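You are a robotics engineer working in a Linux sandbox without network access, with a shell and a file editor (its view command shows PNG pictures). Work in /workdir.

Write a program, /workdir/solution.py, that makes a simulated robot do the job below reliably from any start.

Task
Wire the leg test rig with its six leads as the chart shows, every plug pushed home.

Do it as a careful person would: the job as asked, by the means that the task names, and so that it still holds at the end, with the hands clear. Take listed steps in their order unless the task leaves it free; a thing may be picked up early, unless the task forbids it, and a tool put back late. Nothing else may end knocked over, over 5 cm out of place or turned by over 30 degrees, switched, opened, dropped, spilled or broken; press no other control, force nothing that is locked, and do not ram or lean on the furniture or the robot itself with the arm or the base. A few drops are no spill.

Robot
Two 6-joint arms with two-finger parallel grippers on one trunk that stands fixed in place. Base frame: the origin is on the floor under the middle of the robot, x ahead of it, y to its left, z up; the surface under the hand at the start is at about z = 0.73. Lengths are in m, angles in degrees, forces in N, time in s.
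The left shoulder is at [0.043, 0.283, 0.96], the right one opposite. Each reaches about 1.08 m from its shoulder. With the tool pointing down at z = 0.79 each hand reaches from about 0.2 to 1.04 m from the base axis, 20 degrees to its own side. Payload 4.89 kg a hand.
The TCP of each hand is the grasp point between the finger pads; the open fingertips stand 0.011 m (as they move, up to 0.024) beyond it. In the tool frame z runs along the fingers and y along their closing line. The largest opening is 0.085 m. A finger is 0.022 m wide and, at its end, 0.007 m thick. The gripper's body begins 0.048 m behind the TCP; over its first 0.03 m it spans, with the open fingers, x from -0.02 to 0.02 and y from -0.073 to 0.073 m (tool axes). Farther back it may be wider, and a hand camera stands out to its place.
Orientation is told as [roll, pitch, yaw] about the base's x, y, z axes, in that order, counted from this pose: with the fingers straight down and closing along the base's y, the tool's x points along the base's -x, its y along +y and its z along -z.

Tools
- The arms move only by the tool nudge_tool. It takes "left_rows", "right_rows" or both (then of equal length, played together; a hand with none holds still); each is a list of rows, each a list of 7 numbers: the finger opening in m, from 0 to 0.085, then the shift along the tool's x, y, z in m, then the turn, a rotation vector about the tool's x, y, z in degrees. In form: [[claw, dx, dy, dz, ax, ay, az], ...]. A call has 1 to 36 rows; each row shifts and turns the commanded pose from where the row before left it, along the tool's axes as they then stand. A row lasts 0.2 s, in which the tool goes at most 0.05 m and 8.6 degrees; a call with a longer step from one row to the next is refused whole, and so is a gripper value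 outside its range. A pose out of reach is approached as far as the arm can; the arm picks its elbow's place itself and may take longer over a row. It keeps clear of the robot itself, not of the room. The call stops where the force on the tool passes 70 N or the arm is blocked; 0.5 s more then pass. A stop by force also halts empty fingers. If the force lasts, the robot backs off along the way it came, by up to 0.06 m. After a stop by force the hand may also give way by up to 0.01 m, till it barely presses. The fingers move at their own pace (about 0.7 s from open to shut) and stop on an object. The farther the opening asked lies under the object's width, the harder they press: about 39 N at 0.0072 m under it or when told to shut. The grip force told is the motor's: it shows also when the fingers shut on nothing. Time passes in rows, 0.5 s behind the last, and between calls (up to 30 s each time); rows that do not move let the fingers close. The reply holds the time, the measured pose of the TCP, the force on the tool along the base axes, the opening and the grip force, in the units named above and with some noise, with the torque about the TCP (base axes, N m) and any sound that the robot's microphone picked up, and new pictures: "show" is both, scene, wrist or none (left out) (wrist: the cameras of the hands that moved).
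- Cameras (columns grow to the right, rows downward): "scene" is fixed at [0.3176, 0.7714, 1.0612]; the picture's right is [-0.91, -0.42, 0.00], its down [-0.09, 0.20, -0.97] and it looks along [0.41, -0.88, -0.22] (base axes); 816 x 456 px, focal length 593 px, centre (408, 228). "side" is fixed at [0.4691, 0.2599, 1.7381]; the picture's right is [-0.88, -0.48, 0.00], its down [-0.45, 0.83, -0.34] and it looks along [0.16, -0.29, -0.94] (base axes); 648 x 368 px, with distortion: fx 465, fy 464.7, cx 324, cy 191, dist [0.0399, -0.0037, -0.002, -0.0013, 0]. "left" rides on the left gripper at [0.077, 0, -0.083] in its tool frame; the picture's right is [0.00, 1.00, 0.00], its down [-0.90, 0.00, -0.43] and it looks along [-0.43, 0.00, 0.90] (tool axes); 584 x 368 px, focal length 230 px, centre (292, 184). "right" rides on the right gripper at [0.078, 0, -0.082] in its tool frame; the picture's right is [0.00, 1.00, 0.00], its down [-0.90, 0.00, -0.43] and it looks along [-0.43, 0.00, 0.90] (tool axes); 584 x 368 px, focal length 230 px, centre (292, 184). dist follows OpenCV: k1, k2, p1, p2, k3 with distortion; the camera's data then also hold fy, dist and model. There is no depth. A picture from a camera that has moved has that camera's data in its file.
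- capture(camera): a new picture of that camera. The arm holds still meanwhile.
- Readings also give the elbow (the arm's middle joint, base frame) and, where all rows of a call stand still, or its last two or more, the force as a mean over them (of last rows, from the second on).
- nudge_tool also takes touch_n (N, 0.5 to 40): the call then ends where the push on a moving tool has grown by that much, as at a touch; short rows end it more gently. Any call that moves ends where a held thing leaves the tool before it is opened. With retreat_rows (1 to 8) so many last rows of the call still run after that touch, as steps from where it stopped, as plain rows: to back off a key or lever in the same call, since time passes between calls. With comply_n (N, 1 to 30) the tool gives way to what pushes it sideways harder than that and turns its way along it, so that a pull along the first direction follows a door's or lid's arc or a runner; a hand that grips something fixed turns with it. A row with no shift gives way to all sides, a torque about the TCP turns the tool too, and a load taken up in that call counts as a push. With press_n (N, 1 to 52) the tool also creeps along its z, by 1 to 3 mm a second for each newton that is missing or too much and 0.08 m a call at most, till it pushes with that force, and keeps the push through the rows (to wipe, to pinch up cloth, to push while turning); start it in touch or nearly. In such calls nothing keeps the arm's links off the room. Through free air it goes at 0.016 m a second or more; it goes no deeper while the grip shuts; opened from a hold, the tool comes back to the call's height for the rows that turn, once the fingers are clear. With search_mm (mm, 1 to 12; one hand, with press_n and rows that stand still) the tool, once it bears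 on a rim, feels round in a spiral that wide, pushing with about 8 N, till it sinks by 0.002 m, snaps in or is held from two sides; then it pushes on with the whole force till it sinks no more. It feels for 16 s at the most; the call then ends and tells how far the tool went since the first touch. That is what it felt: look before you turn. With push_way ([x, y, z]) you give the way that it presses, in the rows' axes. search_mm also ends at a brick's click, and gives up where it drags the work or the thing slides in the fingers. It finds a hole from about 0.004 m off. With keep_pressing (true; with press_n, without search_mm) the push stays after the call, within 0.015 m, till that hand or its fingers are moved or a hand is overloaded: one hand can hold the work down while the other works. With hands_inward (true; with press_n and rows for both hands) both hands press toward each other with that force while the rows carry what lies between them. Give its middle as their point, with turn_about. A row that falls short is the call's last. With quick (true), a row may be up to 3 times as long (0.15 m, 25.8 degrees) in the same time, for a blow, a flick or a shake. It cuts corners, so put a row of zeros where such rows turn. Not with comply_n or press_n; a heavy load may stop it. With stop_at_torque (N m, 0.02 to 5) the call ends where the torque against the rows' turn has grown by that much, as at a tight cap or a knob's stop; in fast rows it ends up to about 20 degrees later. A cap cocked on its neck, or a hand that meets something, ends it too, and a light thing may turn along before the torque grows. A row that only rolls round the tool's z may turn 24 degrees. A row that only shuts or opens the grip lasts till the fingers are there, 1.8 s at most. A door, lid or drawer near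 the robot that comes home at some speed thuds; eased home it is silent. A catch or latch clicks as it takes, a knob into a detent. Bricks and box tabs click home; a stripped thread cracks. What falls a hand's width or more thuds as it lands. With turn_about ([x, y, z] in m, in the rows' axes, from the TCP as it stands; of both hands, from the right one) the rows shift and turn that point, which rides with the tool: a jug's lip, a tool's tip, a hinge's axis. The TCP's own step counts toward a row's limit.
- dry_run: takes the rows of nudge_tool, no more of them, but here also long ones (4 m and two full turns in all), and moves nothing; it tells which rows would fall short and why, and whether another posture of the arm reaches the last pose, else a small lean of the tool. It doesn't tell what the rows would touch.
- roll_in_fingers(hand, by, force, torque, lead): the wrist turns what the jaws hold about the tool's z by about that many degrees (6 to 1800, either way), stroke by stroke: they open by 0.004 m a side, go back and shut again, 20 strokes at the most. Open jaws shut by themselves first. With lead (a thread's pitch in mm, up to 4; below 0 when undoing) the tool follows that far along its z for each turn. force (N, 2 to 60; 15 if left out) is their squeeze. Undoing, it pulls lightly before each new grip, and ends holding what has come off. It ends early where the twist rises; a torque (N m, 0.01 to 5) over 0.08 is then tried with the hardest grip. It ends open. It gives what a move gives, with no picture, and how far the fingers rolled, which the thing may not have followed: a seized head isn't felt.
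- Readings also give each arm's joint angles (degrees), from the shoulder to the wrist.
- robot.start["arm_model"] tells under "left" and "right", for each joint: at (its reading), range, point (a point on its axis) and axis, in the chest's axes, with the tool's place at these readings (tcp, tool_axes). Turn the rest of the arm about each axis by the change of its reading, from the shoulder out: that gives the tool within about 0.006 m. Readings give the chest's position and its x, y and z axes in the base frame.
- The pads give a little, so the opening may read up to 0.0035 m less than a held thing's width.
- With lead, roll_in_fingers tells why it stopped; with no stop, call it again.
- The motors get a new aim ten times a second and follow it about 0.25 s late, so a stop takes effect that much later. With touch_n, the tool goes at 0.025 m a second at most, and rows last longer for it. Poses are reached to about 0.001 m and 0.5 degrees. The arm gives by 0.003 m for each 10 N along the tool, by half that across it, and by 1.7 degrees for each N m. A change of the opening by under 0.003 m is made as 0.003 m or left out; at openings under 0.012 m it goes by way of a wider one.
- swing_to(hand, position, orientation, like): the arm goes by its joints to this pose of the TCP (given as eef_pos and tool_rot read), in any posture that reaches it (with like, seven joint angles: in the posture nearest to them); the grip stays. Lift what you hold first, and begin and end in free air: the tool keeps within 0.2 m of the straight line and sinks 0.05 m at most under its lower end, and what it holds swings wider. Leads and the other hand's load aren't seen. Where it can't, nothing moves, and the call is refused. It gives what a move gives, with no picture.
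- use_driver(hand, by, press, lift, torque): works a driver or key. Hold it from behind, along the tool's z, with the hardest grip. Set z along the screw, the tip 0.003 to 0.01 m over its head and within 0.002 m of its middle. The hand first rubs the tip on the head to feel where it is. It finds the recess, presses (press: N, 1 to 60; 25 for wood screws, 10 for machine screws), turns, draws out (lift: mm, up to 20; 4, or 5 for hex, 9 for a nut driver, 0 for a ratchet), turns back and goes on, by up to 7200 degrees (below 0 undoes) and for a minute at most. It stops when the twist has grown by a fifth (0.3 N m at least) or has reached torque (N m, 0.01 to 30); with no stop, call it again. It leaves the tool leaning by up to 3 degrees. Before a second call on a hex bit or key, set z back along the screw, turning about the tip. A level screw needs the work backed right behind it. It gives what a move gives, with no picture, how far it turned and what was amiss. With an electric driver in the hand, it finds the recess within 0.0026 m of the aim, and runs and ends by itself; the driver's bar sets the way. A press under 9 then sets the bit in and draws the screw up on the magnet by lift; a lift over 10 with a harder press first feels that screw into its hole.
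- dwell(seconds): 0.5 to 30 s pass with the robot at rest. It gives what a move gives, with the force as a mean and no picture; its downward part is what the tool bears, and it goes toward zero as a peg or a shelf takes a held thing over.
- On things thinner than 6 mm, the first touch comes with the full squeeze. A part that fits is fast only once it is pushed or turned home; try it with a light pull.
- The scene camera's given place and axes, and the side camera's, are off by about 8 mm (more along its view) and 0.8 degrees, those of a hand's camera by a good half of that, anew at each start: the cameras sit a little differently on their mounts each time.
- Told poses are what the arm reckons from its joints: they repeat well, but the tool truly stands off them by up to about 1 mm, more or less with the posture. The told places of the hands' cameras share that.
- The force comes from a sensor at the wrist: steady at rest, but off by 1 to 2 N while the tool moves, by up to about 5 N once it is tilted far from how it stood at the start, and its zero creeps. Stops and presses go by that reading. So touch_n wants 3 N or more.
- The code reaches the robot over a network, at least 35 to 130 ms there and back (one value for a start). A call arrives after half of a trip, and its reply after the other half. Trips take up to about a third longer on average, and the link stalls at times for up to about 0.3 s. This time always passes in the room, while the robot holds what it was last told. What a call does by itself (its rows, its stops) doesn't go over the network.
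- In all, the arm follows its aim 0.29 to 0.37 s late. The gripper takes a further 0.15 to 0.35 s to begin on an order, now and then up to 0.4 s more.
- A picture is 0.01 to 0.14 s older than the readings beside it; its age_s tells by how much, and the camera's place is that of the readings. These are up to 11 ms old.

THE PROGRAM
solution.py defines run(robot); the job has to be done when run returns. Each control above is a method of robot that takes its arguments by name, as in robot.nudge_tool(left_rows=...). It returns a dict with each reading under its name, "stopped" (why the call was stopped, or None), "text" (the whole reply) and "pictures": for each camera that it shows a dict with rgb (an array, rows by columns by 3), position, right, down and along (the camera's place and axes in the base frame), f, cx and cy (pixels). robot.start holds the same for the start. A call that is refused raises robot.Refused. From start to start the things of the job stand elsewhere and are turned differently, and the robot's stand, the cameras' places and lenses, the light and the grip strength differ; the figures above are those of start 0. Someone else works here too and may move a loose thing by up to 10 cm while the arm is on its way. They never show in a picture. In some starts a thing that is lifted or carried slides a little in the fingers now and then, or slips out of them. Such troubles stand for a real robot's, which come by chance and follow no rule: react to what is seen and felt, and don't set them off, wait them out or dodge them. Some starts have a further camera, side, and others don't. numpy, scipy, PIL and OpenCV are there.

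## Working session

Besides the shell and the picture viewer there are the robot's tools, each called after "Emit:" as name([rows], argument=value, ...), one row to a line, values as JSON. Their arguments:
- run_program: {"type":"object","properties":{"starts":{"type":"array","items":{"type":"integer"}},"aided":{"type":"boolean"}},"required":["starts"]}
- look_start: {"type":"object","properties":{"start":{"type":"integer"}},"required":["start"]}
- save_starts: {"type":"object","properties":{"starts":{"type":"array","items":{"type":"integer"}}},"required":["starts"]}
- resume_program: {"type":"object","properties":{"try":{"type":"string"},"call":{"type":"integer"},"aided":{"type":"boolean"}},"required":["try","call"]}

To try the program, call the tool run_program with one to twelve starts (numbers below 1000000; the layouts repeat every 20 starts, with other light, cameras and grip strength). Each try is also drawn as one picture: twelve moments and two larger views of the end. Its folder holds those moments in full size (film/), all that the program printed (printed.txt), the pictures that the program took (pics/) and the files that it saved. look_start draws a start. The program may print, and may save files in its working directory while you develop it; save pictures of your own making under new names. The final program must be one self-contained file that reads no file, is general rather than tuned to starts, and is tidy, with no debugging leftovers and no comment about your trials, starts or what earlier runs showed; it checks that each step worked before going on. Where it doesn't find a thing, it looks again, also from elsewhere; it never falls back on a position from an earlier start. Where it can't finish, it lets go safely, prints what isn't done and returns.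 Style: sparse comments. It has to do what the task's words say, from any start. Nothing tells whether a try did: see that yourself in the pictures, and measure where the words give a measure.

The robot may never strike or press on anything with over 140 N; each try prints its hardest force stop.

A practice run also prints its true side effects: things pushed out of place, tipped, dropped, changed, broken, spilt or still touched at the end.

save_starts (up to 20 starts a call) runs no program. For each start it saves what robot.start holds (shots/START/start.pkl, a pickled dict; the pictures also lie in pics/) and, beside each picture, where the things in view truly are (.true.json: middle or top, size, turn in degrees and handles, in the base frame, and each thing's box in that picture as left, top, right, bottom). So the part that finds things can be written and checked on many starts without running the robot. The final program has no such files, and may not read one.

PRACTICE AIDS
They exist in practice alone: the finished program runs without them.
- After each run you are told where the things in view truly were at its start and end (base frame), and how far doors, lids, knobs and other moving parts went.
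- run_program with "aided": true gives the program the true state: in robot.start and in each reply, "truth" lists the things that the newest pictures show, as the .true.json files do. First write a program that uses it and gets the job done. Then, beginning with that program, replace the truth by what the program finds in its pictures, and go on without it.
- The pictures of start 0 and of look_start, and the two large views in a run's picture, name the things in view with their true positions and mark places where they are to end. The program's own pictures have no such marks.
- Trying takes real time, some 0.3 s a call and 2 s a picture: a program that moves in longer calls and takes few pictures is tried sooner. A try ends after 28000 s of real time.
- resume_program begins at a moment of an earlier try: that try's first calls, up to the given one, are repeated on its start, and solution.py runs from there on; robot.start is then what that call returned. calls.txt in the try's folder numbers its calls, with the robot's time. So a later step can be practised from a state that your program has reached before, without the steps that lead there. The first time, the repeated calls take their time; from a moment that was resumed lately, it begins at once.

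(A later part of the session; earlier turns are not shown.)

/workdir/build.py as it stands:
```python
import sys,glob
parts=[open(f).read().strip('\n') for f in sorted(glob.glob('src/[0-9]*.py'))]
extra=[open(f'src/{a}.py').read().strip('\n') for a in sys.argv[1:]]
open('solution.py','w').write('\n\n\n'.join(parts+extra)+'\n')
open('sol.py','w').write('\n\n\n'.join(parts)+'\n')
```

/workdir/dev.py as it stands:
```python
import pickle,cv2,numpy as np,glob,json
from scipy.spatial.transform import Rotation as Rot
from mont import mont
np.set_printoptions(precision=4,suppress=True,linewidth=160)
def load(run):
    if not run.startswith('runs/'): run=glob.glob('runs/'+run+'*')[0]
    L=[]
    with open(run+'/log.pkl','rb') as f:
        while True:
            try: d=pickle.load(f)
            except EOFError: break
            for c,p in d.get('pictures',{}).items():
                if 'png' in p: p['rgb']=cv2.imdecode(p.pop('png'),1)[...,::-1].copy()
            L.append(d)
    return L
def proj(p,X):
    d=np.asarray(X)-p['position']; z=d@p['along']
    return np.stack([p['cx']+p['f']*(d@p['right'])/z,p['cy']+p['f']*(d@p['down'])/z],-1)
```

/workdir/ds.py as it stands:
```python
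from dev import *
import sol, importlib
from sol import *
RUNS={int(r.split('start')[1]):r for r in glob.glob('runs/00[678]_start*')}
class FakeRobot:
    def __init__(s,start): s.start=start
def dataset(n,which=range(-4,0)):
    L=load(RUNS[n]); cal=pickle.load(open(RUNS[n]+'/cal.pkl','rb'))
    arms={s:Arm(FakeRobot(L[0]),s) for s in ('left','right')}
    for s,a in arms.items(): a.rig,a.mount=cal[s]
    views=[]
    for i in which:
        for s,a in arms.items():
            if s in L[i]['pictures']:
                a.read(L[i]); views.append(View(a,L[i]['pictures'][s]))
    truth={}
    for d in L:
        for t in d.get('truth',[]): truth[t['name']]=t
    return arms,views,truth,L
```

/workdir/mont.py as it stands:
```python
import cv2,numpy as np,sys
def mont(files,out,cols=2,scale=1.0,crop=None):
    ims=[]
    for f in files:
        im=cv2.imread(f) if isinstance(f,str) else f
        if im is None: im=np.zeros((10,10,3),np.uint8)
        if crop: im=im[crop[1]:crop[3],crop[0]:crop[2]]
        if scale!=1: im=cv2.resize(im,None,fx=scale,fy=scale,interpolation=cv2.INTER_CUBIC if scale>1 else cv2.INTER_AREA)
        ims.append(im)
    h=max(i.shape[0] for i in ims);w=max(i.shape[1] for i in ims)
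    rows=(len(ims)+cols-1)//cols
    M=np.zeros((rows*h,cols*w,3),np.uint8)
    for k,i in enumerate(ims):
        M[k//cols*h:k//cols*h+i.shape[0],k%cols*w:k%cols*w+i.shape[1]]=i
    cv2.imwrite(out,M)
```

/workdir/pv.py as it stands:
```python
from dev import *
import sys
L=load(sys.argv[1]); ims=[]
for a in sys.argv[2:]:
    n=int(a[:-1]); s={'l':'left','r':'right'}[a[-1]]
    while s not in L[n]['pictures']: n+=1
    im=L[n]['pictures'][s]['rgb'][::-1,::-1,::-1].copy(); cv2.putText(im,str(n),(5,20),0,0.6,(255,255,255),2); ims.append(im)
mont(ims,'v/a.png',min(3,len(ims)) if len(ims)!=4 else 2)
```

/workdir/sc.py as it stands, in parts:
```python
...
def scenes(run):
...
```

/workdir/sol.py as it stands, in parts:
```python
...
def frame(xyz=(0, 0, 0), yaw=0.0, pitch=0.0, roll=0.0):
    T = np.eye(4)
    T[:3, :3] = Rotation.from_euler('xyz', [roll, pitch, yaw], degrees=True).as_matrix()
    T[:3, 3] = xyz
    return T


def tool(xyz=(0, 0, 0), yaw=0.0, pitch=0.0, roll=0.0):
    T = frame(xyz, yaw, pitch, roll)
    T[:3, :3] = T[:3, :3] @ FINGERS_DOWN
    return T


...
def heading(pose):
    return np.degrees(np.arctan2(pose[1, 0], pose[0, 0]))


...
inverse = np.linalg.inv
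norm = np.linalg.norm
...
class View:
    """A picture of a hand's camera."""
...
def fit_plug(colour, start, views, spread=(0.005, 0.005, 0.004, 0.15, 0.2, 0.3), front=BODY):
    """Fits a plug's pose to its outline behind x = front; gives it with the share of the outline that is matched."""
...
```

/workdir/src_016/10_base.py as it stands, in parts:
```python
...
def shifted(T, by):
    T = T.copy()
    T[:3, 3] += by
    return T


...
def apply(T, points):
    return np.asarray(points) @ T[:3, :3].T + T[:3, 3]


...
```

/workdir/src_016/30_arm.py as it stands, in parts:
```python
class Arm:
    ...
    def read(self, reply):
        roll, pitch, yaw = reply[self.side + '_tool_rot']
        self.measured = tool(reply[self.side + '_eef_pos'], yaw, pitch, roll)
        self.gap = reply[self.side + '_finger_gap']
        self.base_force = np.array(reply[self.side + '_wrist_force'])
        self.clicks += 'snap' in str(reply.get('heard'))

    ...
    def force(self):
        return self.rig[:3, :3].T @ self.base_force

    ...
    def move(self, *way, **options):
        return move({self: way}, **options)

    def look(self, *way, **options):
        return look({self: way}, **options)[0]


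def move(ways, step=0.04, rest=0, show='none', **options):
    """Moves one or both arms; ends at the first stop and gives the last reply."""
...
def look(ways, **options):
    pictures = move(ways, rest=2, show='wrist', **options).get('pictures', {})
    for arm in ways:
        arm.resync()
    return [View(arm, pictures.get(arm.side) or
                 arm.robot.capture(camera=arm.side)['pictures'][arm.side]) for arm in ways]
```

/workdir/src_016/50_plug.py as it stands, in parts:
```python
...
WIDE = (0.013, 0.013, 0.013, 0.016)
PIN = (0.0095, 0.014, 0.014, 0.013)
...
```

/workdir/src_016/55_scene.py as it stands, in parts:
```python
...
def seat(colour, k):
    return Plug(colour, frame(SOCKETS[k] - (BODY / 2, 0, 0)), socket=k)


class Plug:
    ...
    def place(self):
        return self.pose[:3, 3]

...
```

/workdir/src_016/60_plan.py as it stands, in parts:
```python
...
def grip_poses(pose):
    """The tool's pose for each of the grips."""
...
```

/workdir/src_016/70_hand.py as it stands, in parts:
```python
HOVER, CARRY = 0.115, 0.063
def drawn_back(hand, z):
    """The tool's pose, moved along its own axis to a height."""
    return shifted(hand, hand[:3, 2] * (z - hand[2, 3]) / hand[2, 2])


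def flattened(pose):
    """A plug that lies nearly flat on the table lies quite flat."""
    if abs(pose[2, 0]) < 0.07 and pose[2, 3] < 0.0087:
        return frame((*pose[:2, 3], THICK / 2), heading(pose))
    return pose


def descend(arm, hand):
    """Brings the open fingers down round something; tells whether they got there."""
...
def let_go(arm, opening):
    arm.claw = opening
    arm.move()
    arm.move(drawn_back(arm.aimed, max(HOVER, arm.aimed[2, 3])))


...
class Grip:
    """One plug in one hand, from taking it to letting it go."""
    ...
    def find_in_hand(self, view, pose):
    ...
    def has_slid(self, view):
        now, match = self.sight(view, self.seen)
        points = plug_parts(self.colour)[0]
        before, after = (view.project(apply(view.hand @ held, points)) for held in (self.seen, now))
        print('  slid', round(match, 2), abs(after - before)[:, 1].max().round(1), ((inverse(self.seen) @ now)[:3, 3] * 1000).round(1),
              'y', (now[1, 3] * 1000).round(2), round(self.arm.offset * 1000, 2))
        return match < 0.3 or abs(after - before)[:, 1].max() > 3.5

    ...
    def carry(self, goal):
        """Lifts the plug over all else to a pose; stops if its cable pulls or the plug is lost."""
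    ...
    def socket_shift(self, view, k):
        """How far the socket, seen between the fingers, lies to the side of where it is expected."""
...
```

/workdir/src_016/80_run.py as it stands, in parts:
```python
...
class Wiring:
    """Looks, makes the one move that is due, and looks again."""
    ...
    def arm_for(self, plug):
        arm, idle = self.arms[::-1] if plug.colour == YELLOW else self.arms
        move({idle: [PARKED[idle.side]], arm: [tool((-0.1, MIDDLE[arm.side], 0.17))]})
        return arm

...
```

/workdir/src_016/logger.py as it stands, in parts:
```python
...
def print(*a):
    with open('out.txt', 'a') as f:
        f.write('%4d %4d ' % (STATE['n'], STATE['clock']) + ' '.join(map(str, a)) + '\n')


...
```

View /workdir/v/a.png

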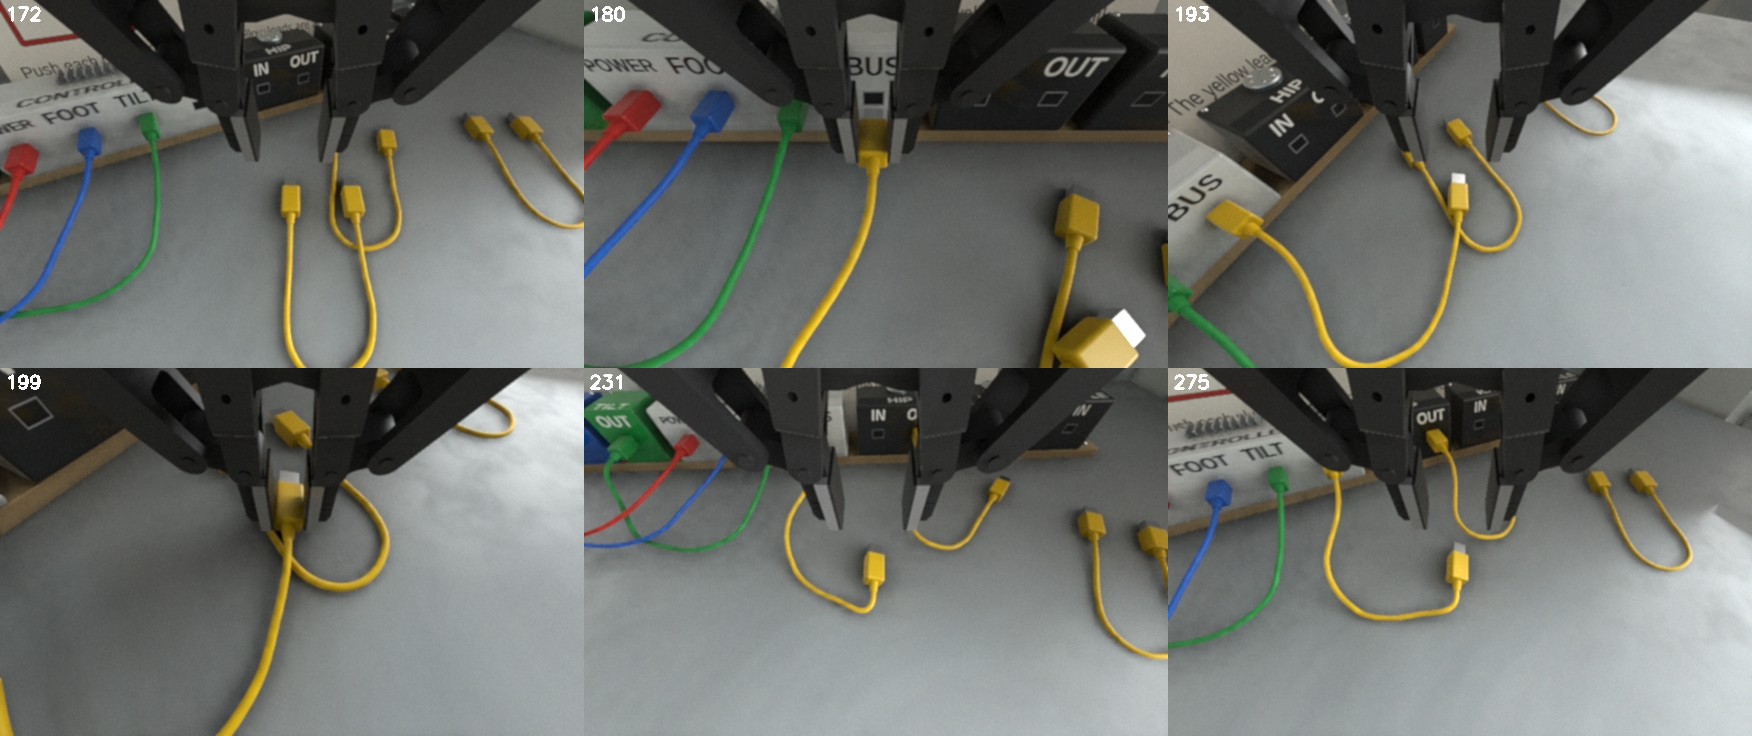

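```bash
cd /workdir && python3 - <<'E'
import pickle,numpy as np,sol
from scipy.spatial.transform import Rotation as R
S=[]
with open('runs/017_start99/scenes.pkl','rb') as f:
    while True:
        try: S.append(pickle.load(f))
        except EOFError: break
for s in S:
    P=s['plugs']; six=[p for p in P if p['socket']==6]
    if six and six[0]['mate'] is not None:
        p=P[six[0]['mate']]
        print(s['n'],(p['pose'][:3,3]*1000).round(1),R.from_matrix(p['pose'][:3,:3]).as_euler('xyz',degrees=True).round(0),round(p['match'],2),end=' | ')
E
python3 pv.py 017_start99 237r 239r 258r 264r 281r 703r
```

```text
191 [-137.6 -452.     9.2] [  5.   4. -64.] 0.7 | 208 [-199.8 -410.9    8.7] [  4.  -1. -34.] 0.72 | 229 [-170.3 -410.9    8.2] [13.  0. -4.] 0.9 | 256 [ -54.8 -427.9    9.3] [12. -0. 49.] 0.91 | 273 [-166.8 -427.     9.4] [  4.  -0. -27.] 0.74 | 290 [-166.5 -425.6    9.2] [  4.  -0. -25.] 0.75 | 297 [-166.3 -425.6    9.2] [  5.   0. -25.] 0.77 | 309 [-165.9 -401.4    9.4] [  5.   0. -30.] 0.81 | 316 [-165.7 -401.5    9.1] [  6.   0. -30.] 0.81 | 334 [-165.6 -401.5    9.3] [  9.   1. -29.] 0.78 | 351 [-165.5 -411.8    9.1] [ 13.  -0. -23.] 0.81 | 368 [-165.4 -411.3    9.1] [ 10.   0. -23.] 0.83 | 385 [-174.3 -410.2    9.1] [  7.  -1. -29.] 0.78 | 402 [-174.3 -409.     9.1] [  6.  -1. -28.] 0.79 | 414 [-174.  -409.9    9.2] [  7.  -0. -28.] 0.78 | 426 [-168.5 -389.9    9.1] [ 13.  -0. -28.] 0.77 | 443 [-183.1 -408.9    9. ] [  6.  -1. -32.] 0.77 | 460 [-183.6 -408.1    9.2] [  6.  -0. -31.] 0.77 | 477 [-174.7 -416.5    8.9] [  8.  -0. -23.] 0.77 | 489 [-165.1 -396.7    8.8] [ 10.   1. -19.] 0.79 | 501 [-158.6 -376.9    8.7] [ 13.   1. -14.] 0.83 | 535 [-175.3 -416.1    9. ] [  6.  -0. -28.] 0.75 | 556 [-175.3 -416.     9.1] [  6.   0. -28.] 0.73 | 568 [-169.6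 -398.5    9. ] [  8.  -0. -29.] 0.79 | 580 [-168.5 -380.2    8.9] [ 11.   0. -29.] 0.81 | 597 [-174.8 -420.     9. ] [  6.   0. -28.] 0.76 | 604 [-174.9 -420.1    8.8] [  2.  -0. -28.] 0.79 | 621 [-174.1 -428.2    9.3] [  5.  -0. -29.] 0.75 | 633 [-169.6 -405.5    9.1] [ 11.   1. -29.] 0.78 | 645 [-161.9 -384.9    8.7] [ 11.   1. -21.] 0.83 | 679 [-183.8 -414.8    9. ] [  5.  -1. -32.] 0.77 | 691 [-190.9 -400.6    8.7] [ 12.  -0. -60.] 0.84 | 713 [ -13.8 -425.3   42.2] [-0.  0. -0.] 0.77 | 734 [ -14.1 -425.3   42.4] [-0.  0. -0.] 0.71 | 755 [ -14.1 -425.2   42.4] [ 0.  0. -0.] 0.69 | 
```

View /workdir/v/a.png

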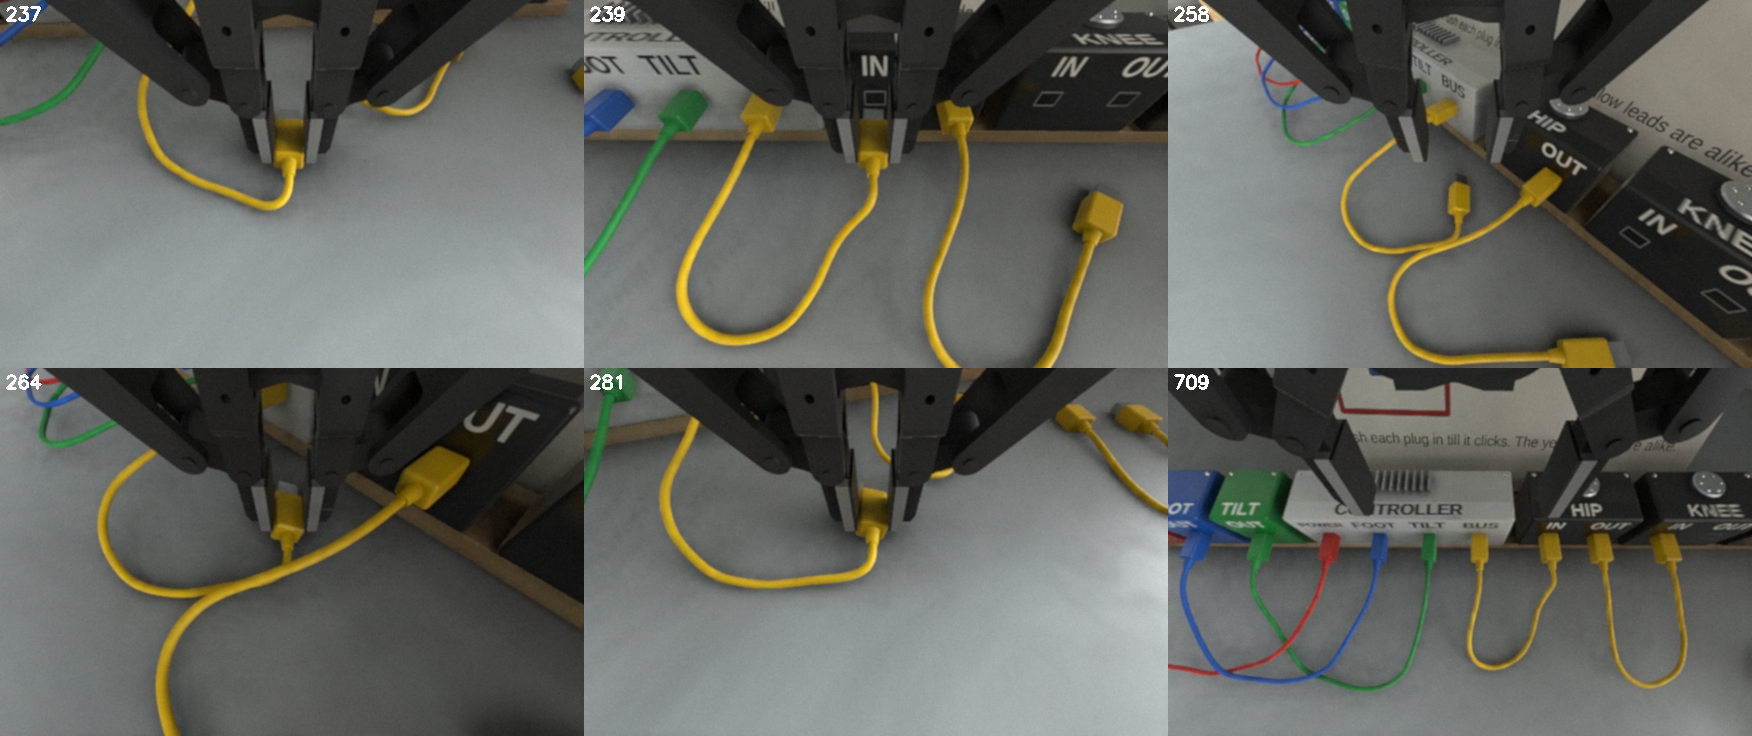

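```bash
cd /workdir && cat dev.py | head -40; cat sc.py | head -30; cat src/faults2.py
```

```text
import pickle,cv2,numpy as np,glob,json
from scipy.spatial.transform import Rotation as Rot
from mont import mont
np.set_printoptions(precision=4,suppress=True,linewidth=160)
def load(run):
    if not run.startswith('runs/'): run=glob.glob('runs/'+run+'*')[0]
    L=[]
    with open(run+'/log.pkl','rb') as f:
        while True:
            try: d=pickle.load(f)
            except EOFError: break
            for c,p in d.get('pictures',{}).items():
                if 'png' in p: p['rgb']=cv2.imdecode(p.pop('png'),1)[...,::-1].copy()
            L.append(d)
    return L
def proj(p,X):
    d=np.asarray(X)-p['position']; z=d@p['along']
    return np.stack([p['cx']+p['f']*(d@p['right'])/z,p['cy']+p['f']*(d@p['down'])/z],-1)
from ds import *
import sys
PAL=[(60,60,240),(240,130,40),(60,200,40),(20,210,240)]
def scenes(run):
    if not run.startswith('runs/'): run=glob.glob('runs/'+run)[0]
    out=[]
    with open(run+'/scenes.pkl','rb') as f:
        while True:
            try: d=pickle.load(f)
            except EOFError: break
            ps=[]
            for q in d['plugs']:
                p=Plug(q['colour'],q['pose']); p.__dict__.update(q); ps.append(p)
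            for p in ps: p.mate=None if p.mate is None else ps[p.mate]
            d['plugs']=ps; out.append(d)
    return out
def draw(plugs,label='',S=0.7,y0=0.12,y1=-0.76,x1=-0.31):
    im=np.zeros((int(-x1*1000*S)+6,int((y0-y1)*1000*S),3),np.uint8)
    def px(p): p=np.asarray(p); return np.int32(np.stack([(y0-p[...,1])*1000*S,-p[...,0]*1000*S+5],-1)*8)
    for k in range(12): cv2.circle(im,tuple(px(SOCKETS[k]).tolist()),20,PAL[SOCKET_COLOUR[k]],-1,shift=3)
    segs=[]
    for p in plugs:
        col=PAL[p.colour]; w=WIDE[p.colour]/2
        poly=px(apply(p.pose,[(-TAIL,0,0),(-.014,-.004,0),(-.014,-w,0),(.014,-w,0),(.014,-.002,0),(.014+PIN[p.colour],0,0),(.014,.002,0),(.014,w,0),(-.014,w,0),(-.014,.004,0)]))
        segs.append((p.place[2],'p',poly,col,p.socket is not None))
        for a,b in zip(p.cable[:-1],p.cable[1:]): segs.append((a[2],'c',px([a,b]),col,a[2]>0.015))
    for z,kind,poly,col,hi in sorted(segs,key=lambda s:s[0]):
        if kind=='p':
            cv2.fillPoly(im,[poly],col if hi else tuple(c*0.6 for c in col),cv2.LINE_AA,3)
        else: cv2.polylines(im,[poly],False,col if hi else tuple(c*0.6 for c in col),2 if hi else 1,cv2.LINE_AA,3)
import random
FAULT = dict(left=2, rng=None)
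_insert = Grip.insert


def faulty_insert(self, k):
    if FAULT['rng'] is None:
        FAULT['rng'] = random.Random(int(np.sum(self.arm.robot.start['pictures']['left']['rgb'].astype(np.int64))))
    rng = FAULT['rng']
    if self.colour != YELLOW or FAULT['left'] <= 0 or rng.random() < 0.4:
        return _insert(self, k)
    FAULT['left'] -= 1
    r = rng.choice([-65, 65])
    place = self.plug.place.copy()
    place[0] = min(place[0], -0.07)
    self.opening = 0.024
    self.put_down(frame((*place[:2], 0.018), roll=r))
    print('  FAULT roll', r)
    self.arm.claw = 0
    self.arm.move()
    return None


Grip.insert = faulty_insert
_work = Wiring.work
CHART_ALL = CHART
_rest = Planner.next_move


def yellow_only(self):
    self.leads = [l for l in self.leads if l[0].colour == YELLOW] + [l for l in self.leads if l[0].colour != YELLOW]
    if all(p.socket is not None for p in self.plugs if p.colour == YELLOW):
        return None, None
    pf = self.pairs_for
    self.pairs_for = lambda lead: pf(lead) if lead[0].colour == YELLOW else []
    return _rest(self)


Planner.next_move = yellow_only
```

```bash
cd /workdir && cat > t23.py <<'E'
# refit a yellow plug's roll from several guesses
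from sc import *
import sol
class A: pass
def views_at(L,s,ns=None):
    vs=[]
    for n in ns or range(s['n']-s['count']+1,s['n']+1):
        for side,p in L[n]['pictures'].items():
            a=A(); a.rig,a.mount=s['cal'][side]; a.side=side
            r=L[n]; ro,pi,ya=r[side+'_tool_rot']; a.pose=inverse(a.rig)@tool(r[side+'_eef_pos'],ya,pi,ro); a.gap=r[side+'_finger_gap']
            vs.append(View(a,p))
    return vs
def eul(T): return Rot.from_matrix(T[:3,:3]).as_euler('xyz',degrees=True)
if __name__=='__main__':
    L=load('017_start99'); S=scenes('017_start99')
    for s in S:
        if s['n'] not in (170,191,208,229,256,273,309,501,691): continue
        P=s['plugs']; p=min([q for q in P if q.colour==3],key=lambda q:norm(q.place-(-0.126,-0.45,0))) if s['n']==170 else [q for q in P if q.socket==6][0].mate
        vs=views_at(L,s); out=[]
        for roll in (-60,-30,0,30,60,90):
            pose,m=fit_plug(3,frame(p.place,heading(p.pose),0,roll),vs,(0.005,0.005,0.004,0.4,0.2,0.3))
            pose,m=fit_plug(3,pose,vs,(0.005,0.005,0.004,0.4,0.2,0.3))
            out.append('%4.0f z%.1f %.2f'%(eul(pose)[0],pose[2,3]*1000,m))
        print(s['n'],' | '.join(out))
E
python3 t23.py
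```

```text
170  -67 z4.6 0.66 |  -35 z5.6 0.67 |    2 z6.4 0.75 |   15 z6.1 0.72 |   43 z5.7 0.66 |  101 z5.4 0.61
191  -51 z10.2 0.55 |  -39 z10.9 0.59 |    7 z9.1 0.68 |   10 z9.0 0.67 |   38 z10.8 0.58 |   89 z10.1 0.55
208  -54 z7.7 0.75 |  -48 z7.6 0.74 |   17 z8.8 0.78 |   20 z8.7 0.79 |   23 z8.6 0.81 |  114 z9.3 0.65
229  -52 z8.4 0.80 |  -38 z8.3 0.81 |   15 z8.2 0.90 |   22 z8.4 0.89 |   29 z8.8 0.82 |  111 z8.3 0.71
256  -47 z9.2 0.92 |  -47 z9.1 0.92 |   20 z9.0 0.91 |   22 z9.0 0.92 |   24 z9.0 0.92 |  127 z9.1 0.91
273  -50 z8.9 0.75 |  -39 z8.6 0.76 |   23 z9.3 0.81 |   26 z9.3 0.83 |   27 z9.3 0.85 |  121 z10.0 0.70
309  -48 z9.0 0.74 |  -33 z8.9 0.69 |    6 z9.4 0.81 |   27 z9.2 0.87 |   27 z9.2 0.87 |  113 z9.6 0.64
501  -49 z8.4 0.73 |  -33 z8.9 0.74 |   17 z8.7 0.84 |   30 z9.2 0.79 |   36 z9.6 0.81 |  108 z8.9 0.69
691  -48 z8.2 0.79 |  -47 z8.2 0.79 |   20 z8.6 0.89 |   20 z8.6 0.89 |   21 z8.6 0.89 |  117 z8.5 0.79
```

```bash
cd /workdir && cat > t24.py <<'E'
from sc import *
import re
rows=[]
for d in sorted(sum((glob.glob('runs/%s*'%a) for a in sys.argv[1:]),[])):
    S={s['n']:s for s in scenes(d)}; T=open(d+'/out.txt').read().splitlines()
    for i,l in enumerate(T):
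        w=l.split()
        if len(w)>3 and w[2]=='MOVE':
            n=max(k for k in S if k<=int(w[0])); xyz=[float(x) for x in re.findall(r'-?\d+\.\d*',l.split('[')[1].split(']')[0])]
            p=min(S[n]['plugs'],key=lambda q:norm(q.place-xyz))
            nxt=[]
            for m in T[i+1:]:
                if ' scene ' in m: break
                nxt.append(m.split())
            gap=[float(m[3]) for m in nxt if m[2]=='gap']
            if not gap or p.mate is None: continue
            e=Rot.from_matrix(p.pose[:3,:3]).as_euler('xyz',degrees=True)
            rows.append((p.colour,p.mate.socket is not None,p.place[2]*1000,*e,gap[0]*1000,sum(m[2]=='push1' for m in nxt),*(p.place-p.mate.place)[:2]*1000,p.match,d[5:],n))
for c in (3,0):
  for second in (False,True):
    R=[r for r in rows if (r[0]==3)==(c==3) and r[1]==second]
    print('yellow' if c==3 else 'others','second' if second else 'first',len(R),'z',np.percentile([r[2] for r in R],[5,50,90,97]).round(1),'|roll|',np.percentile([abs(r[3]) for r in R],[50,90,97]).round(0))
seen=set()
for r in rows:
    if (r[2]>7.6 and abs(r[4])<6 or r[7]>1 or r[6]-WIDE[r[0]]*1000>0.35) and (r[-2],r[0]) not in seen:
        seen.add((r[-2],r[0])); print('RBGY'[r[0]],int(r[1]),'z%.1f roll%.0f pitch%.0f yaw%.0f gap%.1f tries%d rel(%.0f,%.0f) m%.2f'%r[2:-2],*r[-2:])
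E
python3 t24.py 011 012 016 017
```

```text
yellow first 126 z [5.9 6.4 7.  7.3] |roll| [2. 4. 5.]
yellow second 143 z [5.9 6.7 8.7 9.2] |roll| [ 2.  6. 12.]
others first 143 z [5.8 6.4 7.1 7.5] |roll| [1. 3. 4.]
others second 133 z [6.  6.7 7.6 8.2] |roll| [2. 4. 5.]
R 0 z6.6 roll-1 pitch-0 yaw-5 gap12.9 tries2 rel(-9,-104) m0.93 011_start31 89
R 1 z7.6 roll2 pitch-1 yaw72 gap12.9 tries1 rel(-118,227) m0.91 011_start32 123
R 1 z7.7 roll-3 pitch-1 yaw50 gap13.3 tries1 rel(-46,219) m0.89 011_start33 108
R 0 z6.8 roll2 pitch0 yaw-1 gap12.8 tries3 rel(3,104) m0.89 011_start34 51
B 1 z42.7 roll1 pitch1 yaw1 gap13.1 tries1 rel(-2,-185) m0.86 011_start34 171
R 1 z7.9 roll-2 pitch-0 yaw55 gap12.8 tries1 rel(-59,223) m0.90 011_start37 70
R 1 z6.0 roll1 pitch0 yaw-4 gap12.7 tries2 rel(-84,-64) m0.94 011_start38 123
Y 1 z9.5 roll5 pitch2 yaw-63 gap16.8 tries5 rel(-125,-97) m0.68 011_start39 173
Y 0 z6.4 roll2 pitch-1 yaw-14 gap16.0 tries2 rel(-14,-54) m0.92 012_start41 51
Y 1 z7.8 roll0 pitch-0 yaw65 gap16.1 tries1 rel(-106,94) m0.87 012_start42 71
R 1 z7.7 roll-3 pitch1 yaw44 gap13.2 tries1 rel(-31,212) m0.89 012_start43 120
Y 1 z6.9 roll1 pitch0 yaw-15 gap16.5 tries1 rel(-17,-80) m0.93 012_start43 158
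R 1 z7.7 roll0 pitch1 yaw66 gap12.9 tries1 rel(-96,228) m0.90 012_start44 124
B 1 z7.6 roll4 pitch1 yaw94 gap13.2 tries1 rel(-210,11) m0.87 012_start45 209
Y 1 z8.0 roll-1 pitch1 yaw-54 gap15.9 tries1 rel(-77,-105) m0.90 012_start46 32
G 1 z7.6 roll0 pitch-1 yaw-12 gap13.2 tries0 rel(-12,-161) m0.93 012_start46 70
R 1 z7.7 roll-1 pitch1 yaw46 gap12.7 tries1 rel(-35,214) m0.89 012_start50 175
Y 1 z7.7 roll0 pitch-2 yaw54 gap16.0 tries1 rel(-76,97) m0.82 012_start50 251
R 0 z7.7 roll-2 pitch1 yaw30 gap12.8 tries1 rel(53,-89) m0.89 012_start55 13
Y 1 z7.7 roll0 pitch-1 yaw-0 gap15.9 tries1 rel(-12,-51) m0.79 012_start55 201
Y 1 z8.3 roll4 pitch3 yaw-65 gap16.4 tries1 rel(-125,-97) m0.64 012_start59 212
B 1 z10.9 roll5 pitch0 yaw-49 gap13.3 tries1 rel(-120,-107) m0.87 016_start70 99
R 0 z8.0 roll-1 pitch-2 yaw29 gap12.7 tries1 rel(-49,91) m0.90 016_start80 72
R 1 z8.2 roll4 pitch-0 yaw-40 gap12.7 tries1 rel(-224,-119) m0.88 016_start82 191
B 0 z7.5 roll0 pitch3 yaw24 gap13.2 tries2 rel(28,-42) m0.94 016_start85 98
Y 1 z7.7 roll-5 pitch-2 yaw-40 gap16.0 tries1 rel(-64,-80) m0.86 016_start88 135
R 1 z6.5 roll-3 pitch-0 yaw-35 gap13.2 tries2 rel(-78,-162) m0.92 017_start89 34
R 1 z7.8 roll-2 pitch2 yaw45 gap12.9 tries1 rel(-34,214) m0.89 017_start90 172
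R 1 z8.3 roll1 pitch0 yaw61 gap12.7 tries1 rel(-80,225) m0.89 017_start91 118
R 0 z7.8 roll-3 pitch1 yaw-4 gap12.9 tries1 rel(9,103) m0.92 017_start92 114
Y 1 z6.8 roll2 pitch0 yaw28 gap16.0 tries3 rel(-37,80) m0.94 017_start95 34
Y 0 z6.7 roll-0 pitch-0 yaw30 gap16.1 tries2 rel(-28,49) m0.92 017_start96 140
R 1 z7.7 roll-1 pitch-1 yaw55 gap12.8 tries1 rel(-58,223) m0.89 017_start97 136
Y 1 z9.2 roll5 pitch4 yaw-64 gap17.2 tries0 rel(-124,-97) m0.70 017_start99 191
```

```bash
cd /workdir && cat > t25.py <<'E'
# collect in-hand views of yellow plugs: keep/hand.pkl
from t23 import *
import re
out=[]
for d in sorted(sum((glob.glob('runs/%s*'%a) for a in sys.argv[1:]),[])):
    S={s['n']:s for s in scenes(d)}; T=open(d+'/out.txt').read().splitlines()
    L=[]
    with open(d+'/log.pkl','rb') as f:
        while True:
            try: L.append(pickle.load(f))
            except EOFError: break
    for i,l in enumerate(T):
        w=l.split()
        if len(w)>3 and w[2]=='MOVE' and w[3]=='yellow':
            n=max(k for k in S if k<=int(w[0])); xyz=[float(x) for x in re.findall(r'-?\d+\.\d*',l.split('[')[1].split(']')[0])]
            p=min(S[n]['plugs'],key=lambda q:norm(q.place-xyz))
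            nxt=[]
            for m in T[i+1:]:
                if ' scene ' in m: break
                nxt.append(m.split())
            calls={m[2]:int(m[0]) for m in nxt if m[2] in('hover','gap','slid')}
            if 'gap' not in calls: continue
            out.append(dict(run=d[5:],pose=p.pose,cal=S[n]['cal'],calls={k:{a:b for a,b in L[c].items() if a not in('text','args','truth')} for k,c in calls.items()},
               pushes=[float(re.findall(r'-?\d+\.\d*',' '.join(m[4:]))[0]) for m in nxt if m[2]=='push1'],click=any(m[2]=='click' and m[3]=='1' for m in nxt)))
pickle.dump(out,open('keep/hand.pkl','wb')); print(len(out))
E
python3 t25.py 011 012 016 017 013
cat > t26.py <<'E'
from t23 import *
H=pickle.load(open('keep/hand.pkl','rb'))
def view(h,key):
    r=h['calls'][key]; p=dict(r['pictures']['right']); p['rgb']=cv2.imdecode(p.pop('png'),1)[...,::-1].copy()
    a=A(); a.rig,a.mount=h['cal']['right']; ro,pi,ya=r['right_tool_rot']; a.pose=inverse(a.rig)@tool(r['right_eef_pos'],ya,pi,ro); a.gap=r['right_finger_gap']
    return View(a,p)
def one(h):
    v=view(h,'gap'); local=inverse(v.hand)@flattened(h['pose'])
    held=frame((local[0,3],0,local[2,3]),pitch=np.degrees(np.arctan2(-local[2,0],local[0,0])))
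    res=[]
    for key in ('gap','slid'):
        if key not in h['calls']: res.append((np.nan,np.nan,np.nan)); continue
        v=view(h,key); fits=[]
        for roll in (0,-14,14):
            pose,m=fit_plug(3,v.hand@held@frame(roll=roll),[v],(0.002,0.001,0.001,0.2,0.01,0.01))
            fits.append((m,eul(inverse(v.hand@held)@pose)[0]))
        res.append((fits[0][1],*max(fits)[::-1]))
    return res,view(h,'gap').gap
if __name__=='__main__':
    from multiprocessing import Pool
    cv2.setNumThreads(1)
    with Pool(2) as p: R=p.map(one,H)
    good=np.array([np.ravel(r) for h,(r,g) in zip(H,R) if len(h['pushes'])==1 and h['click'] and g<0.0163])
    print(len(good),'mean',good.mean(0).round(2),'std',good.std(0).round(2),'max',abs(good).max(0).round(1))
    for h,(r,g) in zip(H,R):
        if len(h['pushes'])>1 or g>0.0163: print(h['run'],h['calls']['gap']['n'],'gap %.1f'%(g*1000),np.round(r,1).tolist(),h['pushes'],h['click'])
E
time python3 t26.py | cut -c1-150
```

```text
342
229 mean [-0.21 -0.03  0.71 -0.26 -0.13  0.7 ] std [1.39 2.09 0.09 1.19 1.73 0.08] max [4.3 7.7 0.9 5.1 5.1 0.9]
011_start39 179 gap 16.8 [[8.0, 8.0, 0.5], [1.9, 3.8, 0.6]] [14.5, 16.1, 14.1, 13.9, 15.4] False
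011_start39 218 gap 16.5 [[1.7, 1.7, 0.7], [1.0, 1.0, 0.6]] [7.6] False
011_start39 275 gap 16.8 [[0.6, 0.6, 0.3], [0.0, 6.5, 0.6]] [8.9] False
012_start41 57 gap 16.0 [[-0.9, -0.9, 0.7], [-0.6, 0.3, 0.6]] [10.6, 9.2] True
012_start43 164 gap 16.5 [[3.9, 3.9, 0.6], [1.6, -2.2, 0.5]] [8.4] True
012_start59 218 gap 16.4 [[-1.9, 2.2, 0.5], [-0.9, 2.2, 0.4]] [5.7] True
013_start60 244 gap 16.3 [[2.2, 2.2, 0.7], [1.1, 1.3, 0.8]] [9.7, 9.8, 10.0, 12.1, 10.4] False
013_start62 38 gap 16.0 [[0.9, 0.9, 0.5], [-0.5, 1.8, 0.7]] [10.0, 11.4, 4.8] True
013_start64 232 gap 16.8 [[2.4, 3.5, 0.6], [3.9, 3.9, 0.8]] [9.1] False
013_start72 35 gap 16.0 [[-0.0, -0.6, 0.8], [-1.4, -1.4, 0.7]] [15.3, 15.5, 15.5, 15.3, 15.5] False
013_start72 474 gap 17.6 [[11.4, 15.1, 0.7], [nan, nan, nan]] [] False
013_start72 487 gap 17.3 [[12.3, 13.2, 0.7], [7.3, 11.8, 0.5]] [11.5, 11.8, 10.2, 11.7, 11.5] False
013_start72 583 gap 20.0 [[2.9, 12.8, 0.2], [nan, nan, nan]] [] False
013_start77 140 gap 16.5 [[-2.7, -2.7, 0.7], [-1.9, -1.9, 0.7]] [8.9] False
013_start77 159 gap 16.5 [[2.0, 2.0, 0.7], [nan, nan, nan]] [] False
013_start77 175 gap 16.5 [[2.6, 4.3, 0.6], [2.5, 3.7, 0.6]] [9.6, 12.2, 9.8, 12.0, 10.9] False
017_start95 42 gap 16.0 [[-0.6, -0.6, 0.8], [-0.5, 0.7, 0.7]] [10.9, 12.5, 5.1] True
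017_start96 148 gap 16.1 [[0.1, 0.6, 0.8], [1.2, -0.3, 0.7]] [11.0, 5.0] True
017_start99 199 gap 17.2 [[1.3, 10.6, 0.4], [nan, nan, nan]] [] False
017_start99 237 gap 16.4 [[2.7, 1.6, 0.7], [2.6, 2.6, 0.7]] [12.1, 12.1, 9.4] False
017_start99 264 gap 17.6 [[3.2, 15.8, 0.6], [nan, nan, nan]] [] False
017_start99 281 gap 17.6 [[11.1, 11.6, 0.6], [nan, nan, nan]] [] False
017_start99 342 gap 17.2 [[6.6, 6.6, 0.6], [nan, nan, nan]] [] False
017_start99 359 gap 17.6 [[9.2, 10.7, 0.6], [nan, nan, nan]] [] False
017_start99 376 gap 17.2 [[6.6, 4.9, 0.6], [nan, nan, nan]] [] False
017_start99 393 gap 17.2 [[7.1, 7.1, 0.7], [nan, nan, nan]] [] False
017_start99 434 gap 17.2 [[7.7, 7.7, 0.6], [nan, nan, nan]] [] False
017_start99 451 gap 17.2 [[5.9, 8.6, 0.6], [nan, nan, nan]] [] False
017_start99 468 gap 17.2 [[6.6, 6.6, 0.6], [nan, nan, nan]] [] False
017_start99 509 gap 16.4 [[2.8, 1.4, 0.6], [3.5, 3.5, 0.7]] [9.8, 12.1, 9.8, 12.3, 10.8] False
017_start99 588 gap 17.2 [[4.5, 4.5, 0.6], [nan, nan, nan]] [] False
017_start99 612 gap 17.6 [[7.1, 9.5, 0.6], [nan, nan, nan]] [] False
017_start99 653 gap 16.8 [[5.6, 5.6, 0.6], [3.7, 2.1, 0.8]] [11.8, 13.7, 11.5, 11.1, 12.1] False
real	0m34.605s
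user	1m4.209s
sys	0m2.408s
```

```bash
cd /workdir
cat > mkexp.py <<'E'
# mkexp.py RUN N -> src/cal.py with that run's calibration and the plugs seen at call N
from sc import *
s=[s for s in scenes(sys.argv[1]) if s['n']<=int(sys.argv[2])][-1]
open('src/cal.py','w').write('CAL = %r\nOLD = %r\n'%({k:(a.tolist(),b.tolist()) for k,(a,b) in s['cal'].items()},[(p.colour,p.pose.tolist(),p.socket) for p in s['plugs']])+'''

def resumed_arms(robot):
    arms = Arm(robot, 'left'), Arm(robot, 'right')
    for arm in arms:
        arm.rig, arm.mount = map(np.array, CAL[arm.side])
    return arms
''')
E
python3 mkexp.py 017_start99 273
cat > src/exp1.py <<'E'
def run(robot):
    arms = resumed_arms(robot); arm = arms[1]
    pose = min((np.array(p) for c, p, k in OLD if c == 3), key=lambda p: norm(p[:3, 3] - (-0.167, -0.427, 0)))
    Wiring(arms).arm_for(Plug(3, pose))
    def g(): return round(arm.gap * 1000, 1)
    def claw(*cs):
        for arm.claw in cs: arm.move()
        return g()
    for name in ('again', 'oneshot', 'low', 'lift', 'roll+8', 'roll-5', 'press', 'softpress', 'roll+15', 'wiggle'):
        arm.claw = 0.032
        base = frame((*pose[:2, 3], 0.009), heading(pose))
        view = arm.look(drawn_back(grip_poses(base)[0], HOVER))
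        pose, m = fit_plug(3, base @ frame(roll=22), [view], (0.003, 0.003, 0.0003, 0.3, 0.01, 0.1))
        seen = Rotation.from_matrix(pose[:3, :3]).as_euler('xyz', degrees=True)[0]
        base = frame((*pose[:2, 3], 0.009), heading(pose))
        hand = grip_poses(base)[0]
        if name == 'low': hand = shifted(hand, (0, 0, -0.0032))
        if name.startswith('roll'):
            r = float(name[4:]); hand = base @ frame(roll=r) @ inverse(base) @ hand
            hand = shifted(hand, (0, 0, max(0, 0.0235 * np.sin(np.radians(abs(r))) - 0.003)))
        ok = descend(arm, hand)
        out = [claw(0) if name == 'oneshot' else claw(0.018, 0.014, 0)]
        if name == 'lift': arm.move(shifted(arm.aimed, (0, 0, 0.002)))
        if name in ('again', 'lift'): out += [claw(arm.gap + 0.003, 0) for _ in range(3)]
        if name in ('press', 'softpress'):
            if name == 'softpress': out.append(claw(0.0155))
            for _ in range(3):
                arm.move(shifted(arm.aimed, (0, 0, -0.002))); out.append((g(), round(arm.force[2], 1)))
            out.append(claw(0))
        if name == 'wiggle':
            for r in (-8, 8, -12, 12):
                arm.move(base @ frame(roll=r) @ inverse(base) @ hand); out.append((g(), round(arm.force[2], 1)))
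            arm.move(hand)
        print(name, 'seen', round(seen), round(m, 2), ok, out, round(arm.pose[2, 3], 4))
        let_go(arm, 0.032)
E
python3 build.py cal exp1 logger
```

```text
(no output)
```

Emit:
resume_program(try="017_start99", call=273, aided=true)

```text
start 99: the program ran to its end; ended at 871 s after 106 calls; force stops 0; side effects: none; picture: runs/018_start99/film.png
truly, at the start (base frame, m): power lead middle [0.726, 0.338, 0.733]; power plug middle [0.824, 0.385, 0.736], turned -92.0 degrees; power plug middle [0.82, 0.282, 0.736], turned -92.0 degrees; sensor lead middle [0.637, 0.102, 0.733]; sensor plug middle [0.739, 0.137, 0.736], turned -96.0 degrees; sensor plug middle [0.729, 0.047, 0.736], turned -96.0 degrees; sensor lead middle [0.737, 0.083, 0.735]; sensor plug middle [0.834, 0.138, 0.736], turned -92.0 degrees; sensor plug middle [0.831, 0.048, 0.736], turned -92.0 degrees; bus lead middle [0.651, -0.039, 0.733]; bus plug middle [0.736, -0.049, 0.736], turned -116.0 degrees; bus plug middle [0.711, -0.1, 0.737], turned -116.0 degrees; bus lead middle [0.707, -0.112, 0.733]; bus plug middle [0.79, -0.131, 0.736], turned -122.0 degrees; bus plug middle [0.76, -0.179, 0.736], turned -122.0 degrees; bus lead middle [0.648, -0.282, 0.733]
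truly, at the end (base frame, m): power lead middle [0.764, 0.247, 0.758]; power plug middle [0.846, 0.35, 0.772], turned -90.0 degrees; power plug middle [0.846, 0.145, 0.772], turned -90.0 degrees; sensor lead middle [0.761, 0.188, 0.759]; sensor plug middle [0.848, 0.28, 0.772], turned -90.0 degrees; sensor plug middle [0.848, 0.095, 0.772], turned -90.0 degrees; sensor lead middle [0.76, 0.122, 0.756]; sensor plug middle [0.848, 0.215, 0.772], turned -90.0 degrees; sensor plug middle [0.848, 0.045, 0.772], turned -90.0 degrees; bus lead middle [0.724, -0.01, 0.747]; bus plug middle [0.848, -0.005, 0.772], turned -90.0 degrees; bus plug middle [0.694, -0.089, 0.739], turned -120.0 degrees; bus lead middle [0.752, -0.136, 0.747]; bus plug middle [0.848, -0.125, 0.772], turned -90.0 degrees; bus plug middle [0.793, -0.215, 0.736], turned -129.0 degrees; bus lead middle [0.648, -0.282, 0.733]
```

```bash
cd /workdir && cat runs/018_start99/out.txt | grep -v " down False" | cut -c1-170
```

```text
  13  737 again seen 30 0.82 True [17.2, 16.8, 16.4, 16.4] 0.0293
  19  746 oneshot seen 29 0.81 True [16.8] 0.0307
  27  758 low seen 29 0.82 True [16.4] 0.0271
  42  779 lift seen 29 0.82 True [16.8, 17.2, 17.2, 17.2] 0.0319
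  50  791 roll+8 seen 29 0.82 True [17.2] 0.0305
  58  803 roll-5 seen 29 0.82 True [17.6] 0.0304
  70  818 press seen 29 0.82 True [17.2, (17.2, 5.2), (17.2, 9.3), (16.8, 11.6), 16.8] 0.0295
  83  837 softpress seen 30 0.82 True [17.2, 16.8, (24.4, 0.2), (20.4, -0.1), (20.0, 4.4), 20.0] 0.0255
  91  849 roll+15 seen 30 0.8 True [16.8] 0.0314
 104  868 wiggle seen 29 0.82 True [17.2, (17.2, 0.6), (17.2, 2.5), (17.2, -0.1), (17.2, 3.3)] 0.0301
```

```bash
cd /workdir && cat > src/exp1.py <<'E'
def run(robot):
    arms = resumed_arms(robot); arm = arms[1]
    pose = min((np.array(p) for c, p, k in OLD if c == 3), key=lambda p: norm(p[:3, 3] - (-0.167, -0.427, 0)))
    Wiring(arms).arm_for(Plug(3, pose))
    def g(): return round(arm.gap * 1000, 1)
    def roll_of(T): return round(Rotation.from_matrix(T[:3, :3]).as_euler('xyz', degrees=True)[0], 1)
    def claw(*cs):
        for arm.claw in cs: arm.move()
        return g()
    for name in ('normal', 'low', 'lowagain'):
        arm.claw = 0.032
        base = frame((*pose[:2, 3], 0.009), heading(pose))
        view = arm.look(drawn_back(grip_poses(base)[0], HOVER))
        pose, m = fit_plug(3, base @ frame(roll=22), [view], (0.003, 0.003, 0.0003, 0.3, 0.01, 0.1))
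        base = frame((*pose[:2, 3], 0.009), heading(pose))
        hand = grip_poses(base)[0]
        if name != 'normal': hand = shifted(hand, (0, 0, -0.0032))
        descend(arm, hand)
        out = [claw(0.018, 0.014, 0)]
        if name == 'lowagain': out += [claw(arm.gap + 0.003, 0) for _ in range(2)]
        hold = Grip(arm, Plug(3, base), 0)
        view = arm.look()
        hold.find_in_hand(view, frame((*pose[:2, 3], 0.0065 + (arm.gap - 0.016) * 0.6), heading(pose)))
        back = arm.aimed
        home, pin = seat(3, 7).pose, PIN[3]
        eye = apply(inverse(hold.held), (0.077, 0, -0.083))
        hold.carry(shifted(home, (-pin - 0.002 - 0.01 * (0.027 - eye[0]) / eye[2], 0, 0)))
        view2 = arm.look(); hold.has_slid(view2)
        side = hold.socket_shift(view2, 7)
        rolls = [roll_of(inverse(v.hand @ hold.held) @ fit_plug(3, v.hand @ hold.held @ frame(roll=4), [v], (0.002, 0.001, 0.001, 0.2, 0.01, 0.01))[0]) for v in (view, view2)]
        res = []
        for r in ((10, 8, 6, 4, 2) if name == 'normal' else (6, 4, 2, 0, -2)):
            aim = shifted(home, (0, side, 0)) @ frame(roll=-r)
            ready = shifted(aim, (-pin - 0.004, 0, 0))
            hold.move(ready)
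            reply = hold.move(shifted(aim, (-0.003, 0, 0)), step=0.0015, touch_n=10)
            res.append((r, reply['stopped'] is not None, round((aim - hold.pose)[0, 3] * 1000, 1), round(arm.force[0]), g()))
            hold.move(ready)
        print(name, out, rolls, res)
        hold.carry(shifted(base, (0, 0, 0.02)))
        arm.move(back)
        let_go(arm, 0.032)
E
python3 build.py cal exp1 logger
```

```text
(no output)
```

Emit:
resume_program(try="017_start99", call=273)

```text
start 99: the program ran to its end; ended at 890 s after 89 calls; force stops 0; side effects: none; picture: runs/019_start99/film.png
truly, at the start (base frame, m): power lead middle [0.726, 0.338, 0.733]; power plug middle [0.824, 0.385, 0.736], turned -92.0 degrees; power plug middle [0.82, 0.282, 0.736], turned -92.0 degrees; sensor lead middle [0.637, 0.102, 0.733]; sensor plug middle [0.739, 0.137, 0.736], turned -96.0 degrees; sensor plug middle [0.729, 0.047, 0.736], turned -96.0 degrees; sensor lead middle [0.737, 0.083, 0.735]; sensor plug middle [0.834, 0.138, 0.736], turned -92.0 degrees; sensor plug middle [0.831, 0.048, 0.736], turned -92.0 degrees; bus lead middle [0.651, -0.039, 0.733]; bus plug middle [0.736, -0.049, 0.736], turned -116.0 degrees; bus plug middle [0.711, -0.1, 0.737], turned -116.0 degrees; bus lead middle [0.707, -0.112, 0.733]; bus plug middle [0.79, -0.131, 0.736], turned -122.0 degrees; bus plug middle [0.76, -0.179, 0.736], turned -122.0 degrees; bus lead middle [0.648, -0.282, 0.733]
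truly, at the end (base frame, m): power lead middle [0.764, 0.247, 0.758]; power plug middle [0.846, 0.35, 0.772], turned -90.0 degrees; power plug middle [0.846, 0.145, 0.772], turned -90.0 degrees; sensor lead middle [0.761, 0.188, 0.759]; sensor plug middle [0.848, 0.28, 0.772], turned -90.0 degrees; sensor plug middle [0.848, 0.095, 0.772], turned -90.0 degrees; sensor lead middle [0.76, 0.122, 0.756]; sensor plug middle [0.848, 0.215, 0.772], turned -90.0 degrees; sensor plug middle [0.848, 0.045, 0.772], turned -90.0 degrees; bus lead middle [0.737, -0.021, 0.748]; bus plug middle [0.848, -0.005, 0.772], turned -90.0 degrees; bus plug middle [0.753, -0.091, 0.74], turned -90.0 degrees; bus lead middle [0.752, -0.136, 0.747]; bus plug middle [0.848, -0.125, 0.772], turned -90.0 degrees; bus plug middle [0.793, -0.214, 0.736], turned -129.0 degrees; bus lead middle [0.648, -0.282, 0.733]
```

```bash
cd /workdir && cat runs/019_start99/out.txt | grep -v " down False\|carry None\|socket" | cut -c1-230
```

```text
   8  730   held 0.47 [0.4 0.1 0. ]
  10  740   slid 0.66 1.0 [ 0.2  0.1 -0.8] y 0.17 0.06
  25  763 normal [17.2] [6.7, 6.7] [(10, True, 11.6, -2, 17.2), (8, False, 4.8, -6, 16.8), (6, False, 4.4, -8, 16.8), (4, True, 8.3, 0, 16.4), (2, True, 11.6, 0, 16.4)]
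  36  784   held 0.14 [ 1.  -0.6  0. ]
  37  790   carry stopped in row 6 (right hand): the held thing left the tool; the commanded pose is now the measured one 0.0 [ 0.  -0.3  0.2]
  38  791   slid 0.0 0.0 [0. 0. 0.] y -0.49 0.06
  53  815 low [20.0] [20.5, 4.0] [(6, False, 2.6, 0, 0.0), (4, False, 2.7, 0, 0.0), (2, False, 2.5, 0, 0.0), (0, False, 2.6, 0, 0.0), (-2, False, 2.5, 0, 0.0)]
  68  844   held 0.0 [-0.  0.  0.]
  70  855   slid 0.0 0.0 [-0.  0. -0.] y 0.06 0.06
  85  878 lowagain [0.0, 0.0, 0.0] [4.0, 4.0] [(6, False, 2.8, 0, 0.0), (4, False, 2.0, 0, 0.0), (2, False, 2.2, 0, 0.0), (0, False, 2.2, 0, 0.0), (-2, False, 2.3, -1, 0.0)]
```

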